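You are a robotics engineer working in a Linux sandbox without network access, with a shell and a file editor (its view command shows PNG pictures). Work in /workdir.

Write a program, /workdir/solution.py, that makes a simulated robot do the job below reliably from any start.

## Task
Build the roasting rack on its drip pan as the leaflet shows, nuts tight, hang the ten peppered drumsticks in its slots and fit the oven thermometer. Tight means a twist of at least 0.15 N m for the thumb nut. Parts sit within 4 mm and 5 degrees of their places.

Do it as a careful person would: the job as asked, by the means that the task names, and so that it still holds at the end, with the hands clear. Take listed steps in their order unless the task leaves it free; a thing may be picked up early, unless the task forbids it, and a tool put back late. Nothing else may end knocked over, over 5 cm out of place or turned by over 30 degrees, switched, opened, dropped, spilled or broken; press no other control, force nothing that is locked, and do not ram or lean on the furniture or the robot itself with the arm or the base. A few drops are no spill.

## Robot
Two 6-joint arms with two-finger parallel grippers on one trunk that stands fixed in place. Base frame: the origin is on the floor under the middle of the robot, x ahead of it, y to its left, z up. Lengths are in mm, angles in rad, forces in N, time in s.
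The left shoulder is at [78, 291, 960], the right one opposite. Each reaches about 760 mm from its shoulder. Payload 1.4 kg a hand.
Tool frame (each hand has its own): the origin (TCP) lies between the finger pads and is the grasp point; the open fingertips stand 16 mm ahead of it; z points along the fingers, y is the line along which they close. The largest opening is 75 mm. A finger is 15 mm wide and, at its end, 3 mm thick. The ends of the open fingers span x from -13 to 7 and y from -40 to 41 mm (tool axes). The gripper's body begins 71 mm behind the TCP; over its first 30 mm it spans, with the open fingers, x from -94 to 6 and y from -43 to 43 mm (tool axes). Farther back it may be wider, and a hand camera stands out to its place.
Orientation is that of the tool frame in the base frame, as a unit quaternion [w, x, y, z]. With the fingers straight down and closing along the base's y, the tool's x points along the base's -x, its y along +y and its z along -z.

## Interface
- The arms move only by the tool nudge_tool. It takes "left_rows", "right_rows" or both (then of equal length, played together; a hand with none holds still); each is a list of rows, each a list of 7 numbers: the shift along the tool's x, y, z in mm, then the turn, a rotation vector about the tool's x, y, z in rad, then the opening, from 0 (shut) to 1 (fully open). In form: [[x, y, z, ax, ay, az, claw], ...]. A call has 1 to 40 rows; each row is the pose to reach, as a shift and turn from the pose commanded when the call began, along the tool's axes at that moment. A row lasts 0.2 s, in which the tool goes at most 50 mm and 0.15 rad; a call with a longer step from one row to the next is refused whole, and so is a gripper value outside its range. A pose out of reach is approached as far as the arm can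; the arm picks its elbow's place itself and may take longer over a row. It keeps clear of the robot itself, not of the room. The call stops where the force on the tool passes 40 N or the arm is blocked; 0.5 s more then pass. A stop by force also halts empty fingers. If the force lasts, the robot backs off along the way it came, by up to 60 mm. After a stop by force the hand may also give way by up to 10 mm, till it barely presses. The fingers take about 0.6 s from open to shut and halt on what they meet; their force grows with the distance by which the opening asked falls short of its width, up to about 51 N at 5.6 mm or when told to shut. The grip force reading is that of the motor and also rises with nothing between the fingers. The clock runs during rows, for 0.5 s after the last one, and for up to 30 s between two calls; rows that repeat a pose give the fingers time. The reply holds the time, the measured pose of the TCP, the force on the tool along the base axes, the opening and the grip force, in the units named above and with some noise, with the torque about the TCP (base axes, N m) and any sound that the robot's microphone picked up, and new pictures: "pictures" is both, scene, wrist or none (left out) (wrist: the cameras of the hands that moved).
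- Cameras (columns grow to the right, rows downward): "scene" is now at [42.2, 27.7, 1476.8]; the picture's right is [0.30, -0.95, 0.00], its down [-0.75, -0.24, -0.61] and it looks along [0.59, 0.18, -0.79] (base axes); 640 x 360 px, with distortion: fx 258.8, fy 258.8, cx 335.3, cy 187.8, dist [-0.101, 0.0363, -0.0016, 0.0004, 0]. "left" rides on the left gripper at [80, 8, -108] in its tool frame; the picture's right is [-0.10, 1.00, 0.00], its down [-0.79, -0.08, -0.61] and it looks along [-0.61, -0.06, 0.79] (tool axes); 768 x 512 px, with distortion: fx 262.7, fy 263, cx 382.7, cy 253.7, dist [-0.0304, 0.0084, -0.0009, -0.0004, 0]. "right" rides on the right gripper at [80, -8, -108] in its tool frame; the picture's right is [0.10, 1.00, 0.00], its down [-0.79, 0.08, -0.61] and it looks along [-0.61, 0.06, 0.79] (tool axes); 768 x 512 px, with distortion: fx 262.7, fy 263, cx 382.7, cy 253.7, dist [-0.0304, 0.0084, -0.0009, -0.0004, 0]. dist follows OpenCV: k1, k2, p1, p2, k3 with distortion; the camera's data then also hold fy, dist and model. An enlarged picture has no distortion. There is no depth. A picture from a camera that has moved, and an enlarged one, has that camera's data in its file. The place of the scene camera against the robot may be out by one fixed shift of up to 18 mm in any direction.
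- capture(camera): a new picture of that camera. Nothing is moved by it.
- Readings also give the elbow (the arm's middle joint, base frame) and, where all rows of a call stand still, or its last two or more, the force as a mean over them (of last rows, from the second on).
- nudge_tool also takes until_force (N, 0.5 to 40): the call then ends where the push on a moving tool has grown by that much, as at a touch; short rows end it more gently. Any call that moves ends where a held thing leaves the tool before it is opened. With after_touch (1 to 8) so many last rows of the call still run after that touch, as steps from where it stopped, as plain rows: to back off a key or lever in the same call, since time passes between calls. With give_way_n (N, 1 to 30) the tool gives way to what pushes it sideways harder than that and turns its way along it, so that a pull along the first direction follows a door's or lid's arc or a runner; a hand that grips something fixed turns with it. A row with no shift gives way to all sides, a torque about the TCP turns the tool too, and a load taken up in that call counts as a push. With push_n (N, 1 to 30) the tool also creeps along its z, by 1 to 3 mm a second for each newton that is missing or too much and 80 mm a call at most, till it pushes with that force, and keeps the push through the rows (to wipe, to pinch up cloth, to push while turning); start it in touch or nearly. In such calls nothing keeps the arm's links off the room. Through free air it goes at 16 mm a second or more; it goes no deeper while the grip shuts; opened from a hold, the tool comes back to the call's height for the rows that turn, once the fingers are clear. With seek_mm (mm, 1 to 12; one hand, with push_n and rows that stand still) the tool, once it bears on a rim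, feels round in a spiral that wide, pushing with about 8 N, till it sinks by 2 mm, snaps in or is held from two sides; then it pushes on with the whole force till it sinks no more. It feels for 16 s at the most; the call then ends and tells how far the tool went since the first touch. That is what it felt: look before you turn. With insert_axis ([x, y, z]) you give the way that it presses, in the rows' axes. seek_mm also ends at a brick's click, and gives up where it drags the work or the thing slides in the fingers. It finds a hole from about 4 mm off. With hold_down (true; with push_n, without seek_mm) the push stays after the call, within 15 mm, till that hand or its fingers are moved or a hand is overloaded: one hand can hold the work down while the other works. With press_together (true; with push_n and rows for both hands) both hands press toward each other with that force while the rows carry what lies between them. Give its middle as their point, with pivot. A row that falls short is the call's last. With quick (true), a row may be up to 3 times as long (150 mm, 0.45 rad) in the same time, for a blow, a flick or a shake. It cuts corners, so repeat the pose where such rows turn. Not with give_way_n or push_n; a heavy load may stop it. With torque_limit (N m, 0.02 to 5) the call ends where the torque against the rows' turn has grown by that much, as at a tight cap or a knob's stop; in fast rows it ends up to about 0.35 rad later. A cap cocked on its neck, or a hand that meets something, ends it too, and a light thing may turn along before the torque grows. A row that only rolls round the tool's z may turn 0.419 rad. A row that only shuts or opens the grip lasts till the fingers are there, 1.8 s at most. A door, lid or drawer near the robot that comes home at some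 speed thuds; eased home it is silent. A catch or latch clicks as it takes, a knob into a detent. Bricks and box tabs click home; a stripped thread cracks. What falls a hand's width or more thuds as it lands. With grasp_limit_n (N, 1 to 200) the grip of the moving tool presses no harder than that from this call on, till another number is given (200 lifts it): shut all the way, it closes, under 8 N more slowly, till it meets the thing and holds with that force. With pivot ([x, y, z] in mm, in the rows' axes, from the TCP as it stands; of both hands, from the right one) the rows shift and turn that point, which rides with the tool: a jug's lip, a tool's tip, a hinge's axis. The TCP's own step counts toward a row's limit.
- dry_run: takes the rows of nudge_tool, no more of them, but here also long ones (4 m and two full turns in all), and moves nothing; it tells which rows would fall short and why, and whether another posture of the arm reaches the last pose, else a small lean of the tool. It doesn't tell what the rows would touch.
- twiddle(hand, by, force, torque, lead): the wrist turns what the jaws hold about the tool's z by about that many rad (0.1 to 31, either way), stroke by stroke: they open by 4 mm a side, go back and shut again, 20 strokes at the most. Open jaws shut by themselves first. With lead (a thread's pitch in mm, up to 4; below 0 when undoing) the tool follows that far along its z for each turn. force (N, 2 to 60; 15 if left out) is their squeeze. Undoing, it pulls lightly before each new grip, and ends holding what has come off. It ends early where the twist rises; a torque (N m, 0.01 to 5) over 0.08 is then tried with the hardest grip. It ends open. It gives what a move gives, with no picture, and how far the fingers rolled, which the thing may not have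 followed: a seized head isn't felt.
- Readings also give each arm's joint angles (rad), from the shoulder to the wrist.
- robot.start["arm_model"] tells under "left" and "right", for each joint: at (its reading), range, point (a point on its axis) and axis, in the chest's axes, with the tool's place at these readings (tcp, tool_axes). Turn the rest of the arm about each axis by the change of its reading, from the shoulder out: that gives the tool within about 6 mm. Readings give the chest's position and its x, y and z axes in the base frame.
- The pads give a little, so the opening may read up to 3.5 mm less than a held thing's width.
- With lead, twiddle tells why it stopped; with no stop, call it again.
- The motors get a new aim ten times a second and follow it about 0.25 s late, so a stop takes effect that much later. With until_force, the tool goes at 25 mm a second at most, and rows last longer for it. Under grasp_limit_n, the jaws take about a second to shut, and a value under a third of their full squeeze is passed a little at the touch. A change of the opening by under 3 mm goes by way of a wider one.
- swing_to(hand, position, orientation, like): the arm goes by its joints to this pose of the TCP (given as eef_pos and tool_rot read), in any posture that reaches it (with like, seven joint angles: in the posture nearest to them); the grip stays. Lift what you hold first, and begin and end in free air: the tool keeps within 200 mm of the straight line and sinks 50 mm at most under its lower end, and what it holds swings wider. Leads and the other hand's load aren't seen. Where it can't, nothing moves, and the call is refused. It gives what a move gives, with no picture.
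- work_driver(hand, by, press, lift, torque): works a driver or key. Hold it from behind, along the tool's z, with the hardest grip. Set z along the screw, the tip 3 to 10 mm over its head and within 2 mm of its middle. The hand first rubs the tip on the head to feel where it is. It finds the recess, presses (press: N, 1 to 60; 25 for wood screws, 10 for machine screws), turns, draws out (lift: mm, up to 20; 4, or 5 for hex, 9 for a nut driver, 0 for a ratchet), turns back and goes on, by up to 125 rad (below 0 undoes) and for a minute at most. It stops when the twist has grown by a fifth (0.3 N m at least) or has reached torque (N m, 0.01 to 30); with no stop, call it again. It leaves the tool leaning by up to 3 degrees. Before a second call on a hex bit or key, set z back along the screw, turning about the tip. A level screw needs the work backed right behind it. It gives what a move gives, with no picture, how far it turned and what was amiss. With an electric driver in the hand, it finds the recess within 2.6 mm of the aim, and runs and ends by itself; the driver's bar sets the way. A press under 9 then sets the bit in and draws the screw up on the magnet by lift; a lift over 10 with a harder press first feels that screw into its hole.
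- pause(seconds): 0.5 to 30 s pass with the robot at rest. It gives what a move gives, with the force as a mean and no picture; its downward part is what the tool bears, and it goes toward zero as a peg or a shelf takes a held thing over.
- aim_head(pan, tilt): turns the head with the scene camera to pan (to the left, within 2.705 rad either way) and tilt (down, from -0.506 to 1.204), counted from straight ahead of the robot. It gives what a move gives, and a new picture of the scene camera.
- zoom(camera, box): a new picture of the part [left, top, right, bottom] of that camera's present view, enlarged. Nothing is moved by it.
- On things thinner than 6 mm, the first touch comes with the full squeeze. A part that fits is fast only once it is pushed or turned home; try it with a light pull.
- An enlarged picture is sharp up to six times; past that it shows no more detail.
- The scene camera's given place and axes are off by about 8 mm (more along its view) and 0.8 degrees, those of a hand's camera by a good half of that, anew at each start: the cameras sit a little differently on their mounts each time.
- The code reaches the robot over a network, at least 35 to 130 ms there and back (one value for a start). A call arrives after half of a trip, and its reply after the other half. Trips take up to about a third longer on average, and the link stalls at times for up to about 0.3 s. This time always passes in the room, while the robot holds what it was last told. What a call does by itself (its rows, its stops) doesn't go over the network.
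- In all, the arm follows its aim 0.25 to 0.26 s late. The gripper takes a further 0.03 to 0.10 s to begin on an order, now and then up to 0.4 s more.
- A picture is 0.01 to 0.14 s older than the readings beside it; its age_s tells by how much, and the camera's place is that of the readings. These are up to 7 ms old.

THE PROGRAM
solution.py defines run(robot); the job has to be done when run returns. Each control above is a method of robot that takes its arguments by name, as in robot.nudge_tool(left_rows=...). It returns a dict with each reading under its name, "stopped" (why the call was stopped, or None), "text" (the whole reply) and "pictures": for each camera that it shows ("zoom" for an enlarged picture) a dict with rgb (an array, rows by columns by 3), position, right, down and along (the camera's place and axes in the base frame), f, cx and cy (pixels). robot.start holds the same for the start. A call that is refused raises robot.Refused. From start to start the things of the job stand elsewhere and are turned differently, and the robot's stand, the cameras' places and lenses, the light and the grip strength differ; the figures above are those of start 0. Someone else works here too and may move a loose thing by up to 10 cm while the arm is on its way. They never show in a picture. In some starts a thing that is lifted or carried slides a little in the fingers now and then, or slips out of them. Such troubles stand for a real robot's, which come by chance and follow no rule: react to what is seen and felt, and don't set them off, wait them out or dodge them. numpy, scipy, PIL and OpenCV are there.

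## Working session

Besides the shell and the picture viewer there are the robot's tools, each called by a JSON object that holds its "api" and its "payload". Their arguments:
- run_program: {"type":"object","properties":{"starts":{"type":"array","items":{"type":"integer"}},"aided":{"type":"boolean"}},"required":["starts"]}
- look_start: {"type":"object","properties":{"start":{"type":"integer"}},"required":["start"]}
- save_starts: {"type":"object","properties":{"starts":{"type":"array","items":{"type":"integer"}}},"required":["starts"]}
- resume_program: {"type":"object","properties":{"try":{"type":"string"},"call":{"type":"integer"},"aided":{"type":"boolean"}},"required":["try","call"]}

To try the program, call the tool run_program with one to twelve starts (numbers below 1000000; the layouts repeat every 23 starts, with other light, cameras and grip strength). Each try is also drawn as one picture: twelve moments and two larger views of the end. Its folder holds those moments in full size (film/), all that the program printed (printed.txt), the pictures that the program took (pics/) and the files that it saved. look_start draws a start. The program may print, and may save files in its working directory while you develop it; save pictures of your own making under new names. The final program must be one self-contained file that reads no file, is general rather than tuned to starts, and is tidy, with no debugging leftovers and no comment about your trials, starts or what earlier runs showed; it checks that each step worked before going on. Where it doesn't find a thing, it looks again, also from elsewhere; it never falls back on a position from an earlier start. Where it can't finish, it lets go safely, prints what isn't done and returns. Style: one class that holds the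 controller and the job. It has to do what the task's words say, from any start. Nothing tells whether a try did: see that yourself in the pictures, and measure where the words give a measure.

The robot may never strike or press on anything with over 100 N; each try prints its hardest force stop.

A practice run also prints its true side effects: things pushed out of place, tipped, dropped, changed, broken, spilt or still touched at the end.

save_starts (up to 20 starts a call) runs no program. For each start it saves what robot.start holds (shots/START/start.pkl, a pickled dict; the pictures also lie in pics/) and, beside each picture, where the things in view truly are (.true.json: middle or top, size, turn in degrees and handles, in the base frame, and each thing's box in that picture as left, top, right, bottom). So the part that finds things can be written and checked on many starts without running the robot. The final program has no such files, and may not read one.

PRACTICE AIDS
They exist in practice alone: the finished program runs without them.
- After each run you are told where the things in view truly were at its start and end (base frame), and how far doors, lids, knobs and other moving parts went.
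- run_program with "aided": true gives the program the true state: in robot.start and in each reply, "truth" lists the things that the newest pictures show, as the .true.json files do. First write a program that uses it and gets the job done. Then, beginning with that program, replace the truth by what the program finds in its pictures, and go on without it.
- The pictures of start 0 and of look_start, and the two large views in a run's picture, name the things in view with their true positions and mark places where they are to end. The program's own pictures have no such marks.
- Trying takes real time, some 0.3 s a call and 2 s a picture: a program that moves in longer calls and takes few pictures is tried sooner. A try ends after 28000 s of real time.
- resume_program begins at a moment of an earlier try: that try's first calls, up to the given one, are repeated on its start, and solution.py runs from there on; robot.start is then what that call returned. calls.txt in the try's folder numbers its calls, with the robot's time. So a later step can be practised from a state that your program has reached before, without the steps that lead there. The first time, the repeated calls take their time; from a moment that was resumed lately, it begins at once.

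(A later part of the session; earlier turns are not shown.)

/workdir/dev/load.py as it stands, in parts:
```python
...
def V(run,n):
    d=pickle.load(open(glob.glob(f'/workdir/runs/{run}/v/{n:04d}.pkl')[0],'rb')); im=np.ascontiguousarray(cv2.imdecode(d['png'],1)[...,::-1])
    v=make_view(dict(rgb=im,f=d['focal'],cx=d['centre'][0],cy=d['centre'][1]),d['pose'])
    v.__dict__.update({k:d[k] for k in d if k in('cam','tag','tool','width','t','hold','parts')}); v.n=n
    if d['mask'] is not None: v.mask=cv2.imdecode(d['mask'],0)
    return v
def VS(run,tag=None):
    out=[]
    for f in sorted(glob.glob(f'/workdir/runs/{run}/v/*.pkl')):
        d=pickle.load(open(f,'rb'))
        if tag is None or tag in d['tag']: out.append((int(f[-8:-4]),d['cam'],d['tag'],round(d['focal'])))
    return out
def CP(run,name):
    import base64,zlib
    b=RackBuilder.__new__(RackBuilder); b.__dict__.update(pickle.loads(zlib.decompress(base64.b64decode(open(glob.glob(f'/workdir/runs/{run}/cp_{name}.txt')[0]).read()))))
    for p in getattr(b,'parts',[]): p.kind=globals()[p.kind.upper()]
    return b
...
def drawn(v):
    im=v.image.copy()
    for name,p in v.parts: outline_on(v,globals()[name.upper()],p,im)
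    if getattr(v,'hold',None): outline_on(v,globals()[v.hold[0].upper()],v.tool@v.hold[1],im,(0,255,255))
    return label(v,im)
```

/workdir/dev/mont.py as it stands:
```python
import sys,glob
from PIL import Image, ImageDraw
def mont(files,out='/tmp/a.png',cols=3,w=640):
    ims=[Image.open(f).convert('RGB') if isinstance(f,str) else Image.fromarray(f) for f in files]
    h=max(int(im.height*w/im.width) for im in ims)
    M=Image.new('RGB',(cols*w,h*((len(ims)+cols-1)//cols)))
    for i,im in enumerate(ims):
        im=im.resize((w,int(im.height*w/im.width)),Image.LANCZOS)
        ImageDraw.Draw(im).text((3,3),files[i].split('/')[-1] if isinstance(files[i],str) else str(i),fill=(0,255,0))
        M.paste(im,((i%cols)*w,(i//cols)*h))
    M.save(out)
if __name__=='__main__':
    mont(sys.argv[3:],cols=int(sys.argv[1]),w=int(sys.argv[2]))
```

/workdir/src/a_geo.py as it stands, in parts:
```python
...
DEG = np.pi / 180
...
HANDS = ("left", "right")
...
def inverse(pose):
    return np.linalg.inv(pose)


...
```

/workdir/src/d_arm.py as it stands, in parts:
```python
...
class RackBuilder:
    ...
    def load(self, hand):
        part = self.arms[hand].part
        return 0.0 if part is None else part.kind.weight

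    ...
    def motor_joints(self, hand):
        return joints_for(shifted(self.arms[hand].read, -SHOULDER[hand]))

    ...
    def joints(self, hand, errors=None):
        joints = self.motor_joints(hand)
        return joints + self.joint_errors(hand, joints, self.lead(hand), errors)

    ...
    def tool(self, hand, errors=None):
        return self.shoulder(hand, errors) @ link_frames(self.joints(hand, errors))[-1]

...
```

View /tmp/a.png

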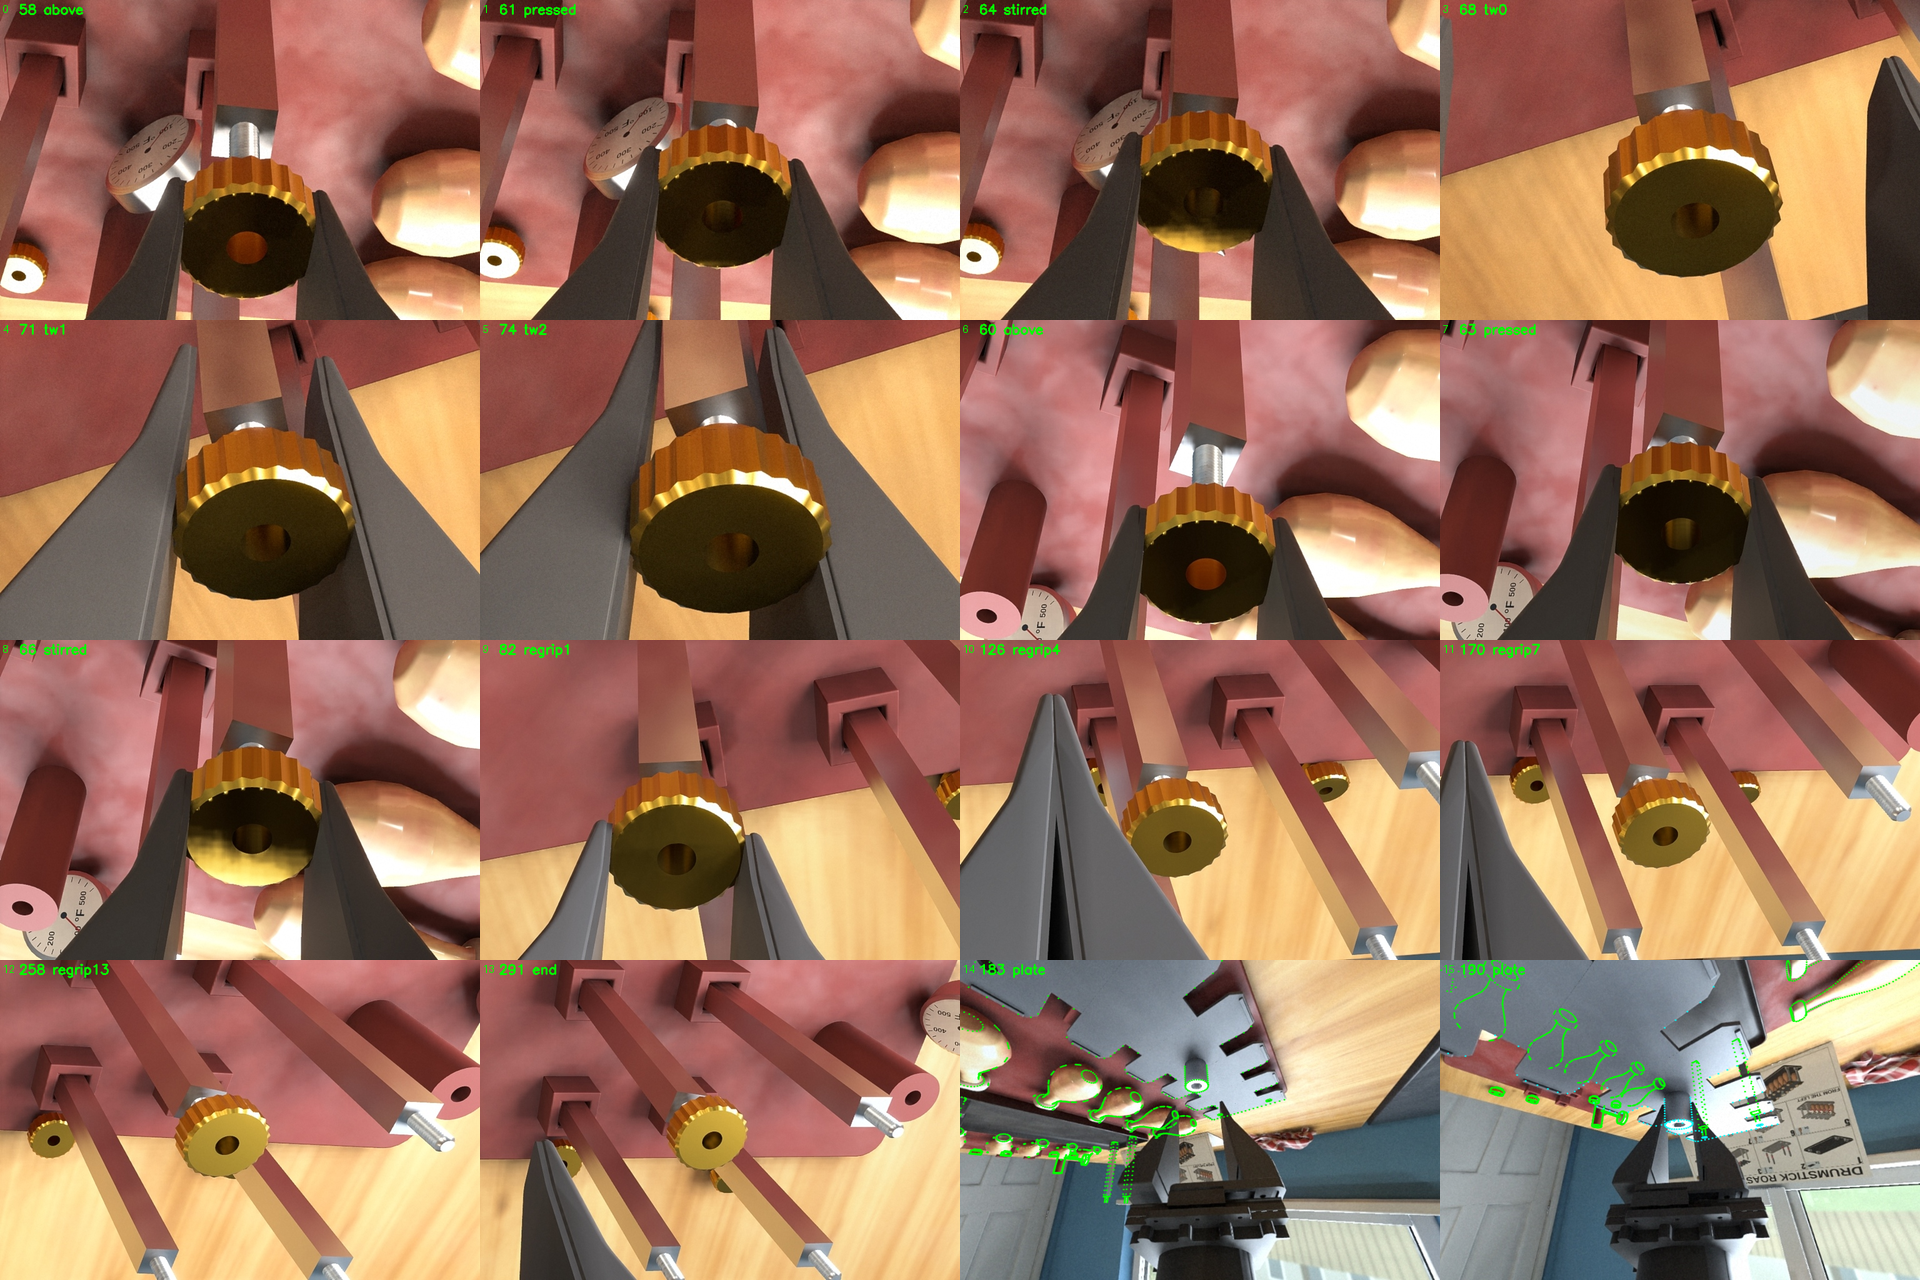

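```bash
cd /workdir/runs; grep -m2 '  ! nudge' 011_start2/log.txt | cut -c1-300; cd ../dev; python - <<'E'
from load import *
st=pickle.load(open('/workdir/shots/0/start.pkl','rb'))
for h in HANDS: print([(j['at'],j['range']) for j in st['arm_model'][h]['joints']] if 'joints' in st['arm_model'][h] else st['arm_model'][h])
b=CP('011_start2','on'); print(b.joints('right'),b.motor_joints('right'))
ims=[drawn(V('011_start1',n)) for n in(190,199)]
fs=sorted(glob.glob('/workdir/runs/011_start1/film/*'))
ims+=[cv2.imread(f)[...,::-1] for f in fs[-5:-1]]; print(fs)
mont(ims,cols=3,w=640)
E
```

```text
[70 134s]   ! nudge_tool None ['right hand out of reach, approached as far as the arm can: row 6 (row 6: joint 6 at its end (1 is at the shoulder); short by 2.0 mm and 0.07 rad)']
[72 136s]   ! nudge_tool None ['right hand out of reach, approached as far as the arm can: row 3 (row 3: joint 6 at its end (1 is at the shoulder); short by 1.0 mm and 0.07 rad)']
{'at': [0.44192, 0.11816, 0.0, 1.50029, 1.51652, 1.56591, 0.43878], 'range': [[-2.58309, 3.01942], [-1.53589, 2.05949], [0.0, 0.0], [0.03491, 3.05433], [-1.53589, 1.53589], [0.03491, 3.10669], [-2.05949, 2.05949]], 'point': [[60.0, 300.0, -40.9], [78.1, 291.4, 0.0], [78.1, 291.4, 0.0], [106.2, 278.1, 262.2], [330.0, 172.3, 310.4], [366.2, 155.2, 236.7], [330.6, 171.8, 201.1]], 'axis': [[0.0, 0.0, -1.0], [0.4276, 0.904, 0.0], [0.0, 0.0, 0.0], [0.4276, 0.904, 0.0], [0.4276, 0.904, 0.0], [0.9039, -0.4276, 0.0066], [-0.0039, 0.0073, 1.0]], 'slides': [False, False, False, False, False, False, False], 'tcp': [287.1, 171.0, 70.0], 'tool_axes': [[-1.0, 0.0031, -0.0039], [0.0031, 1.0, -0.0072], [0.0039, -0.0073, -1.0]]}
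{'at': [-0.45745, 0.09669, 0.0, 1.78146, 1.27043, 1.58005, -0.45396], 'range': [[-2.58309, 3.01942], [-1.53589, 2.05949], [0.0, 0.0], [0.03491, 3.05433], [-1.53589, 1.53589], [0.03491, 3.10669], [-2.05949, 2.05949]], 'point': [[60.0, -300.0, -40.9], [78.0, -308.8, 0.0], [78.0, -308.8, 0.0], [100.8, -320.1, 262.8], [326.6, -431.2, 245.8], [361.6, -448.5, 171.6], [325.8, -431.2, 136.5]], 'axis': [[0.0, 0.0, 1.0], [0.4416, 0.8972, 0.0], [0.0, 0.0, 0.0], [0.4416, 0.8972, 0.0], [0.4416, 0.8972, 0.0], [-0.8972, 0.4416, 0.007], [-0.0103, -0.0052, -0.9999]], 'slides': [False, False, False, False, False, False, False], 'tcp': [280.4, -431.7, 6.0], 'tool_axes': [[-0.9999, 0.0034, 0.0103], [0.0033, 1.0, -0.0052], [-0.0103, -0.0052, -0.9999]]}
[0.27 0.39 1.55 1.12 0.01 0.01] [0.28 0.4  1.53 1.1  0.01 0.06]
['/workdir/runs/011_start1/film/00_0s.png', '/workdir/runs/011_start1/film/01_30s.png', '/workdir/runs/011_start1/film/02_52s.png', '/workdir/runs/011_start1/film/03_81s.png', '/workdir/runs/011_start1/film/04_104s.png', '/workdir/runs/011_start1/film/05_123s.png', '/workdir/runs/011_start1/film/06_157s.png', '/workdir/runs/011_start1/film/07_186s.png', '/workdir/runs/011_start1/film/08_227s.png', '/workdir/runs/011_start1/film/09_273s.png', '/workdir/runs/011_start1/film/10_320s.png', '/workdir/runs/011_start1/film/11_397s.png']
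```

View /tmp/a.png

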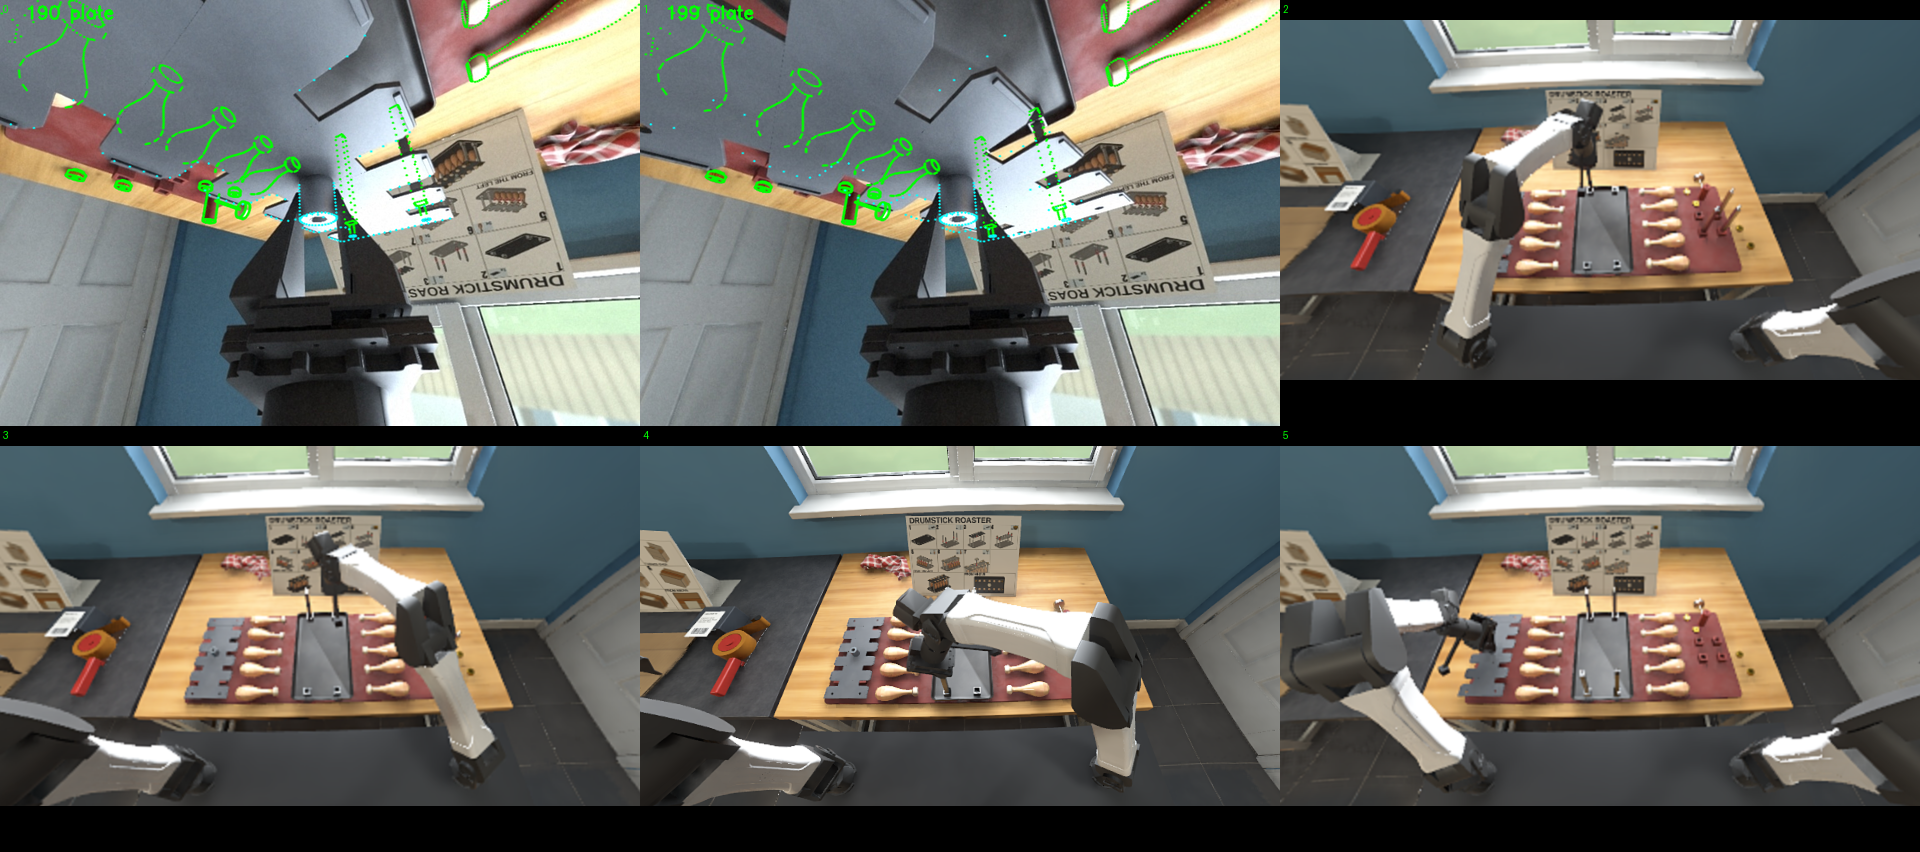

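```bash
cd /workdir/dev; python - <<'E'
from load import *
for r,yaw in(('1',-76),('10',-77),('7',-102),('12',-79),('6',-75)):
    L=[n for n,c,t,f in VS('011_start'+r) if t=='plate' and c=='left']
    v0=V('011_start'+r,L[2]); v=V('011_start'+r,L[-1])
    h=inverse(v0.hold[1]); j0=np.arctan2(h[1,1],h[0,1])/DEG
    j=np.arctan2(v.tool[1,1],v.tool[0,1])/DEG
    print(r,'jaw dir in plate at first %.1f'%j0,'at end %.1f'%(j-(yaw+90)),'lean',np.arccos(-v.tool[2,2])/DEG)
E
cd ../runs; grep -A14 'PICK left plate' 011_start7/log.txt | cut -c1-120;  grep -B1 -A22 'PICK left leg' 011_start5/log.txt | cut -c1-130;  grep -i 'force\|rest\|^\[.*      (' 011_start13/log.txt | cut -c1-200
```

```text
1 jaw dir in plate at first 59.9 at end 46.0 lean 29.16196870268361
10 jaw dir in plate at first 59.2 at end 46.2 lean 28.381265267238124
7 jaw dir in plate at first 78.7 at end 90.7 lean 19.374191846112446
12 jaw dir in plate at first 56.4 at end 45.2 lean 38.70087059752247
6 jaw dir in plate at first 59.7 at end 44.7 lean 18.749513378229054
[161 268s] PICK left plate [ -0.2 362.2 763.5] t0 y57 h 16.0 q [ 31.  33. 109.  25.  14.  44.] -> [  0.   0. 907.] t0 [-
[164 278s]   look left 208 0.66 [ 1.6 -3.2  0.3] [-1.  -0.3  0.1]
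[165 278s]   close True [ -0.9 362.6 764.7] t0 y7
[167 281s]   settle left 0 0.99
[169 284s]   picked True left [ -6.2 358.8 812.7] lead [ -1. -35. -18.   0.  -5.  -4.] F [-0.4  0.1 -6.7] T [  3. -10.  
[171 288s]   look left UNMATCHED
[171 288s]   hold 113 0.67 [ 0.3 -0.   0.9] [ 1.1 -0.1  3.4]
[175 293s]   settle left 3 0.79
[176 295s]   lower 0.0 [  1.2  -0.6 923. ] F [-1.5 -1.   5.2]
[177 302s]   stir [  0.7  -1.7 923. ] F [-5.   2.9  0.5]
[179 303s]   look left UNMATCHED
[179 303s]   hold 61 0.37 [ 0.5 -0.1 -0. ] [-0.   0.  -0.7]
[180 304s]   settle left 0 0.87
[181 305s]   lower 0.2 [  4.2  -1.1 923.2] F [ 3.3 -2.2  7.7]
[182 312s]   stir [  1.5   0.6 922.5] F [ 4.8 -3.2  1.8]
[59 117s]   lower -0.1 [-146.5   45.7  753.9] F [ 8.5 11.9  2.4]
[62 121s] PICK left leg [-143.   45.  902.] t0 y0 h 115.0 q [-30.  -5. 141.   9. -18. -23.] -> [143.  45. 754.] t0 [-14.  51.  61.
[65 132s]   look left 359 0.71 [-0.   0.4  0.3] [ 0.3  0.  -0.2]
[66 132s]   close True [-145.    45.3  901.9] t0 y131
[68 136s]   settle left 0 1.34
[70 139s]   picked True left [-148.8   46.2  908.6] lead [  4. -15. -11.   7.   5.   5.] F [-1.6 -0.3 -4.3] T [-9. -9. 11.] w 11.2
[72 142s]   look left 55 0.67 [-0.4 -0.2 -0.5] [-0.   0.1 -0.1]
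[73 142s]   hold 48 0.65 [ 3.9  0.4 -2.7] [0.3 1.8 0.8]
[78 148s]   settle left 4 12.97
[79 150s]   lower -12.7 [129.9  47.7 766.4] F [ 1.6 -0.9  4.4]
[80 152s]   lower 10.3 [140.4  47.6 764.3] F [-8.6  1.2  6.4]
[81 156s]   stir [147.7  47.5 763.3] F [ 5.5 -3.2  8. ]
[82 158s]   lower 9.0 [150.4  47.2 763. ] F [-4.3  2.4  5.8]
[84 160s]   look left 46 0.57 [-0.   0.6  0.2] [ 0.1 -0.  -0.1]
[85 160s]   hold 38 0.73 [ 22.5   0.2 -19.2] [ 0.7 13.3  0.6]
[90 169s]   settle left 4 17.12
[91 171s]   lower -17.7 [126.9  50.1 761.4] F [-2.  -0.7  3.7]
[92 173s]   lower 5.3 [143.1  50.  759.3] F [-4.4 -0.4  5.7]
[93 178s]   stir [146.7  49.4 758.2] F [-6.9  1.6  4.1]
[94 179s]   lower 4.6 [147.9  49.7 758.6] F [-3.5 -1.3  7. ]
[96 181s]   look left UNMATCHED
[97 181s]   hold 35 0.70 [  9.2  -1.  -14.9] [-0.1  7.2 -0.7]
[102 189s]   settle left 4 0.71
[103 190s]   lower -1.9 [150.1  44.9 777.2] F [ 0.2 -0.5  1.8]
[49 103s] FORCE 3 w 26.2
[53 109s] rest right [-141.8 -223.9  916.1] lead [ -2. -12. -23.  17.  -8.  -3.] F [ 1.9  2.5 -2. ] T [ 0. -9. -6.] w 26.2
[53 109s]      ([-145.2, -232.5, 851.0], 89.0, 11)
[71 133s] FORCE 4.5 w 26.6
[75 138s] rest right [ -70.  -223.9  919.6] lead [ -4. -16. -21.  11.  -7.  -8.] F [-6.  -0.9 -6. ] T [ -4. -13.  -8.] w 26.6
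[75 138s]      ([-71.3, -224.4, 853.0], 95.0, 4)
[93 162s] FORCE 6 w 25.9
[97 168s] rest right [   0.8 -217.6  918.8] lead [ -5. -23. -23.  15.  -8.  -7.] F [-0.4  0.2 -4. ] T [-3. -7. -7.] w 25.9
[97 168s]      ([-3.2, -230.4, 853.0], 85.0, 14)
    if s.pick_up(part,move,force): break
```

```bash
cd /workdir; ls; wc -l src/*.py dev/*.py; cat src/a_geo.py
```

```text
dev
pics
runs
shots
solution.py
src
start0
   231 src/a_geo.py
   196 src/b_vis.py
   227 src/c_parts.py
   258 src/d_arm.py
   183 src/e_look.py
    93 src/f_find.py
   156 src/g_handle.py
    67 src/h_job.py
    44 dev/ba.py
    66 dev/ctl.py
    98 dev/dbg.py
    17 dev/e1.py
    26 dev/e2.py
    45 dev/e3.py
     6 dev/ed.py
    28 dev/kin.py
    49 dev/lib.py
    44 dev/load.py
    63 dev/loc0.py
     5 dev/logv.py
     8 dev/mk.py
    65 dev/mock.py
    13 dev/mont.py
    26 dev/t1.py
    21 dev/t10.py
    21 dev/t11.py
    14 dev/t12.py
    22 dev/t13.py
    25 dev/t14.py
    19 dev/t2.py
    20 dev/t20.py
    16 dev/t21.py
    11 dev/t22.py
    27 dev/t23.py
    17 dev/t24.py
    12 dev/t25.py
    23 dev/t26.py
    11 dev/t27.py
    25 dev/t28.py
     8 dev/t29.py
    14 dev/t3.py
    13 dev/t4.py
    22 dev/t5.py
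    25 dev/t6.py
    18 dev/t7.py
    31 dev/t8.py
     7 dev/t9.py
    97 dev/vis0.py
    51 dev/x1.py
    18 dev/x2.py
    66 dev/x3.py
    74 dev/x4.py
  2742 total
"""Builds the drumstick roaster: legs, plate, thumb nuts, drumsticks and thermometer.

All places are kept in the site frame: its origin lies on the floor under the middle of the drip
pan, x runs along the pan away from the robot and z points up. Lengths are in mm, angles in rad.
Every hand picture is matched to the edges of the kit, which keeps a model of each arm's errors
up to date; moves are planned through that model against boxes that stand for the things around.
"""
from types import SimpleNamespace as Record

import cv2
import numpy as np
from scipy.sparse.csgraph import dijkstra
from scipy.spatial.transform import Rotation

DEG = np.pi / 180
UP = np.array([0., 0., 1.])
HANDS = ("left", "right")

# The arm: six joints, mirrored so that both arms share one set of equations.
MIRROR = {"left": -1, "right": 1}
SHOULDER = {"left": np.array([60., 300., 960.]), "right": np.array([60., -300., 960.])}
JOINT_AXES = (2, 1, 1, 1, 0, 2)
JOINT_OFFSETS = np.array([[0, 0, 0], [20, 0, 0], [0, 0, 264], [-60, 0, 245], [0, 0, 74], [0, 0, 0.]])
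TOOL_OFFSET = np.array([44, 0, 166.3])
FOREARM, FOREARM_BEND = np.hypot(60, 245), np.arctan2(60, 245)
JOINT_LOW = np.array([-2.583, -1.535, FOREARM_BEND + 0.2, -1.535, -1.535, -2.059])
JOINT_HIGH = np.array([2.583, 2.059, 3.054, 1.535, 1.535, 2.059])
LINK_MASSES = ((1, 1.47, (0, 0, 132)), (2, 0.98, (-30, 0, 122)), (3, 0.47, (0, 0, 37)),
               (4, 0.4, (0, 0, 20)), (5, 0.5, (5, 0, 85)))
FULL_OPENING, JAW_ROOM, REGRASP_COST = 75.0, 16.0, 1.5
CAMERA_AXIS = np.array([-0.61, 0, 0.79])

# The arm's errors, as (usual value, spread). Per joint, in degrees: offset, sag per N m, slack
# that gravity takes up, slack behind the motor, and a part that changes from pose to pose.
# Then the shift of the shoulder, and the shift and turn of the camera on its mount.
ERROR_PRIOR = np.hstack([
    np.array([[0, -0.7, 0.7, 0.7, 0, 0], [1.0, 0.8, 0.8, 2.5, 1.5, 2.5]]) * DEG,
    np.array([[0, 0.07, -0.05, 0.5, 1, 0], [0, 0.02, 0.15, 0.3, 1.5, 0]]) * DEG,
    np.array([[0, 0, 0, 0.12, 0.15, 0.6], [0, 0, 0, 0.1, 0.25, 0.5]]) * DEG,
    np.array([[-0.14, -0.07, -0.03, -0.03, -0.1, -0.07], [0.04, 0.04, 0.03, 0.03, 0.04, 0.04]]) * DEG,
    np.array([[0, 0, 0, 0, 0, 0], [0.07, 0.06, 0.08, 0.12, 0.15, 0.2]]) * DEG,
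    [[0, 0, 0], [14, 12, 7]],
    [[0, 0, 0], [4, 4, 4]],
    np.array([[0, 0, 0], [0.5, 0.5, 0.5]]) * DEG])
PASSING, SHOULDER_SHIFT, MOUNT = slice(24, 30), slice(30, 33), slice(33, 39)

# Postures for measuring them: degrees aside from the pan, reach, height, and the lean, roll and tilt of the hand.
VIEWPOINTS = np.array([[0, 330, 1010, 5, 0, 0], [25, 380, 990, 12, 55, 0], [-5, 330, 990, 5, -50, 0],
                       [15, 470, 985, 40, 10, 0], [30, 330, 980, 0, 20, 25], [0, 400, 985, 20, -10, -20]])
HEAD = np.array([20., 0, 1480])

# The kit.
TABLE_TOP, MAT_TOP, PAN_FLOOR, PAN_RIM, SOCKET_TOP = 740.0, 749.8, 754.0, 768.8, 779.1
MAT_HALF, PAN_HALF, PLATE_HALF = (170, 440), (166.5, 92.5), (158, 70)
CORNERS = np.array([[143., 45], [143, -45], [-143, 45], [-143, -45]])
LEG_HALF, LEG_LENGTH, STUD_LENGTH = 6.0, 150.0, 16.0
PLATE_THICKNESS, BOSS_RADIUS, BOSS_HEIGHT = 3.0, 12.0, 27.0
PLATE_TOP = PAN_FLOOR + LEG_LENGTH + PLATE_THICKNESS
SLOTS = np.array([108., 54, 0, -54, -108])


def frame(origin=(0, 0, 0), axes=np.eye(3)):
    """Pose matrices from origins and axes, of which either may be a stack."""
    origin, axes = np.asarray(origin, float), np.asarray(axes, float)
    pose = np.zeros(np.broadcast_shapes(origin.shape[:-1], axes.shape[:-2]) + (4, 4))
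    pose[..., :3, :3], pose[..., :3, 3], pose[..., 3, 3] = axes, origin, 1
    return pose


def inverse(pose):
    return np.linalg.inv(pose)


def placed(pose, points):
    return np.asarray(points, float) @ np.swapaxes(pose[..., :3, :3], -1, -2) + pose[..., None, :3, 3]


def turn(vector):
    vector = np.array(vector, float)
    return Rotation.from_rotvec(vector.reshape(-1, 3)).as_matrix().reshape(vector.shape + (3,))


def turn_of(axes):
    return Rotation.from_matrix(axes).as_rotvec()


def spin(axis, angle):
    """Turns about the x, y or z axis."""
    i, j = (axis + 1) % 3, (axis + 2) % 3
    axes = np.zeros(np.shape(angle) + (3, 3))
    axes[..., axis, axis] = 1
    axes[..., i, i] = axes[..., j, j] = np.cos(angle)
    axes[..., j, i], axes[..., i, j] = np.sin(angle), -np.sin(angle)
    return axes


def shifted(pose, shift):
    return frame(pose[..., :3, 3] + shift, pose[..., :3, :3])


def nudged(pose, change):
    """The pose shifted, and turned about its own origin, along the outer axes."""
    return frame(pose[:3, 3] + change[:3], turn(change[3:6]) @ pose[:3, :3])


def difference(goal, pose):
    return np.r_[goal[:3, 3] - pose[:3, 3], turn_of(goal[:3, :3] @ pose[:3, :3].T)]


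def between(start, goal, count):
    change = difference(goal, start)
    return np.array([nudged(start, change * k / count) for k in range(1, count + 1)])


def pointing(heading, lean):
    """Tool axes with level jaws: the fingers point down, leant forward along the heading."""
    return spin(2, heading) @ spin(1, np.pi - np.asarray(lean))


def grid(*values):
    return [column.ravel() for column in np.meshgrid(*values, indexing="ij")]


def link_frames(joints):
    """The frames of the six links and the tool, from the shoulder."""
    frames, pose = [], np.eye(4)
    for k in range(6):
        pose = pose @ frame(JOINT_OFFSETS[k], spin(JOINT_AXES[k], joints[..., k]))
        frames.append(pose)
    return frames + [pose @ frame(TOOL_OFFSET)]


def joints_for(tool):
    """The joint angles for tool poses given from the shoulder; NaN where out of reach."""
    wrist = tool[..., :3, 3] - tool[..., :3, :3] @ TOOL_OFFSET
    swing = np.arctan2(wrist[..., 1], wrist[..., 0])
    axes = spin(2, -swing) @ tool[..., :3, :3]
    pitch = (np.arctan2(axes[..., 0, 2], axes[..., 2, 2]) + np.pi / 4) % (2 * np.pi) - np.pi / 4
    out = np.hypot(wrist[..., 0], wrist[..., 1]) - 20 - 74 * np.sin(pitch)
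    height = wrist[..., 2] - 74 * np.cos(pitch)
    cosine = (out ** 2 + height ** 2 - 264 ** 2 - FOREARM ** 2) / (2 * 264 * FOREARM)
    bend = np.arccos(np.where(np.abs(cosine) <= 1, cosine, np.nan))
    upper = np.arctan2(out, height) - np.arctan2(FOREARM * np.sin(bend), 264 + FOREARM * cosine)
    elbow = bend + FOREARM_BEND
    return np.stack([swing, upper, elbow, pitch - upper - elbow, -np.arcsin(np.clip(axes[..., 1, 2], -1, 1)),
                     np.arctan2(axes[..., 1, 0], axes[..., 1, 1])], -1)


def joint_margin(joints):
    return np.nan_to_num(np.minimum(joints - JOINT_LOW, JOINT_HIGH - joints).min(-1), nan=-1)


def gravity_torques(joints, load):
    frames = link_frames(joints)
    torques = np.zeros(joints.shape)
    for link, mass, centre in LINK_MASSES + ((6, load, (0, 0, 0)),):
        centre = placed(frames[link], [centre])[..., 0, :]
        for k in range(min(link, 5) + 1):
            moment = np.cross(centre - frames[k][..., :3, 3], -9.81e-3 * mass * UP)
            torques[..., k] += (moment * frames[k][..., :3, JOINT_AXES[k]]).sum(-1)
    return torques


def friction_play(torques):
    """How far each joint trails its command while it moves."""
    return np.array([3, 4.5, 6, 8, 8, 7]) * 1e-3 + np.abs(torques) * np.array([0, 0.9, 0.9, 1.5, 0, 0]) * 1e-3


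def balls_along(start, end, radius, count):
    return np.c_[np.linspace(start, end, count), np.full(count, radius)]


def gripper_balls(hand, opening):
    """Balls (x, y, z, radius) that fill the hand, in the tool frame."""
    balls = []
    for z, thickness, back, count in ((14, 3.4, -5, 3), (8, 4, -10, 3), (2, 5, -16, 4), (-5, 7, -22, 4),
                                      (-13, 9, -29, 4), (-22, 13, -37, 4), (-33, 18, -50, 4), (-52, 32, -92, 4)):
        radius = thickness / 2
        for y in (-opening / 2 - radius, opening / 2 + radius):
            balls.append(balls_along((6 - radius, y, z), (back + radius, y, z), radius, count))
    balls += [balls_along((-80, y, -84), (-8, y, -84), 17, 4) for y in (-30, 0, 30)]
    balls += [balls_along((-44, 0, -112), (-44, 0, -166), 32, 3), balls_along((-4, 0, -120), (64, 0, -120), 9, 6),
              [[85, -8 * MIRROR[hand], -116, 17]]]
    return np.vstack(balls)


ARM_BALLS = ((2, balls_along((-55, 0, 30), (-60, 0, 245), 42, 5)),
             (3, np.array([[0, 0, 37, 38], [-58, 0, 74, 40], [-20, 0, 74, 36]])))


def box(pose, half, radius=0.0):
    """An obstacle: a box of these half sizes, swollen by a radius."""
    extent = np.abs(pose[:3, :3]) @ half + radius
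    return Record(into=inverse(pose), half=np.array(half, float), radius=radius, low=pose[:3, 3] - extent, high=pose[:3, 3] + extent)


def block(low, high):
    low, high = np.array(low, float), np.array(high, float)
    return box(frame((low + high) / 2), (high - low) / 2)


def robot_boxes(chest):
    """The trunk and the neck, from a pose midway between the shoulders."""
    return [box(chest @ frame((-60, 0, -260)), (140, 380, 270)), box(chest @ frame((-60, 0, 240)), (90, 60, 400))]


def distances(points, boxes, most=75.0):
    """From each point, of a list or a stack of lists, to the nearest box."""
    nearest = np.full(points.shape[:-1], most)
    lists = points.reshape(-1, *points.shape[-2:])
    low, high = lists.min(0, initial=1e4) - most, lists.max(0, initial=-1e4) + most
    for each in boxes:
        near = ((high > each.low) & (low < each.high)).all(1)
        if near.any():
            excess = np.abs(points[..., near, :] @ each.into[:3, :3].T + each.into[:3, 3]) - each.half
            outside, deepest = np.maximum(excess, 0), np.maximum(np.maximum(excess[..., 0], excess[..., 1]), excess[..., 2])
            gap = np.sqrt(np.einsum("...i,...i", outside, outside)) + np.minimum(deepest, 0) - each.radius
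            nearest[..., near] = np.minimum(nearest[..., near], gap)
    return nearest


def in_sight(eye, points, boxes):
    """Which points no box hides from the eye."""
    if not len(boxes):
        return np.ones(len(points), bool)
    into, reach = np.array([each.into for each in boxes]), np.array([[each.half + each.radius] for each in boxes])
    start = placed(into, [eye])
    span = placed(into, points) - start + 1e-9
    first, second = (-reach - start) / span, (reach - start) / span
    enter, leave = np.minimum(first, second).max(2), np.maximum(first, second).min(2)
    return ~((enter < leave) & (leave > 0) & (enter < 1 - 4 / np.linalg.norm(span, axis=2))).any(0)
```

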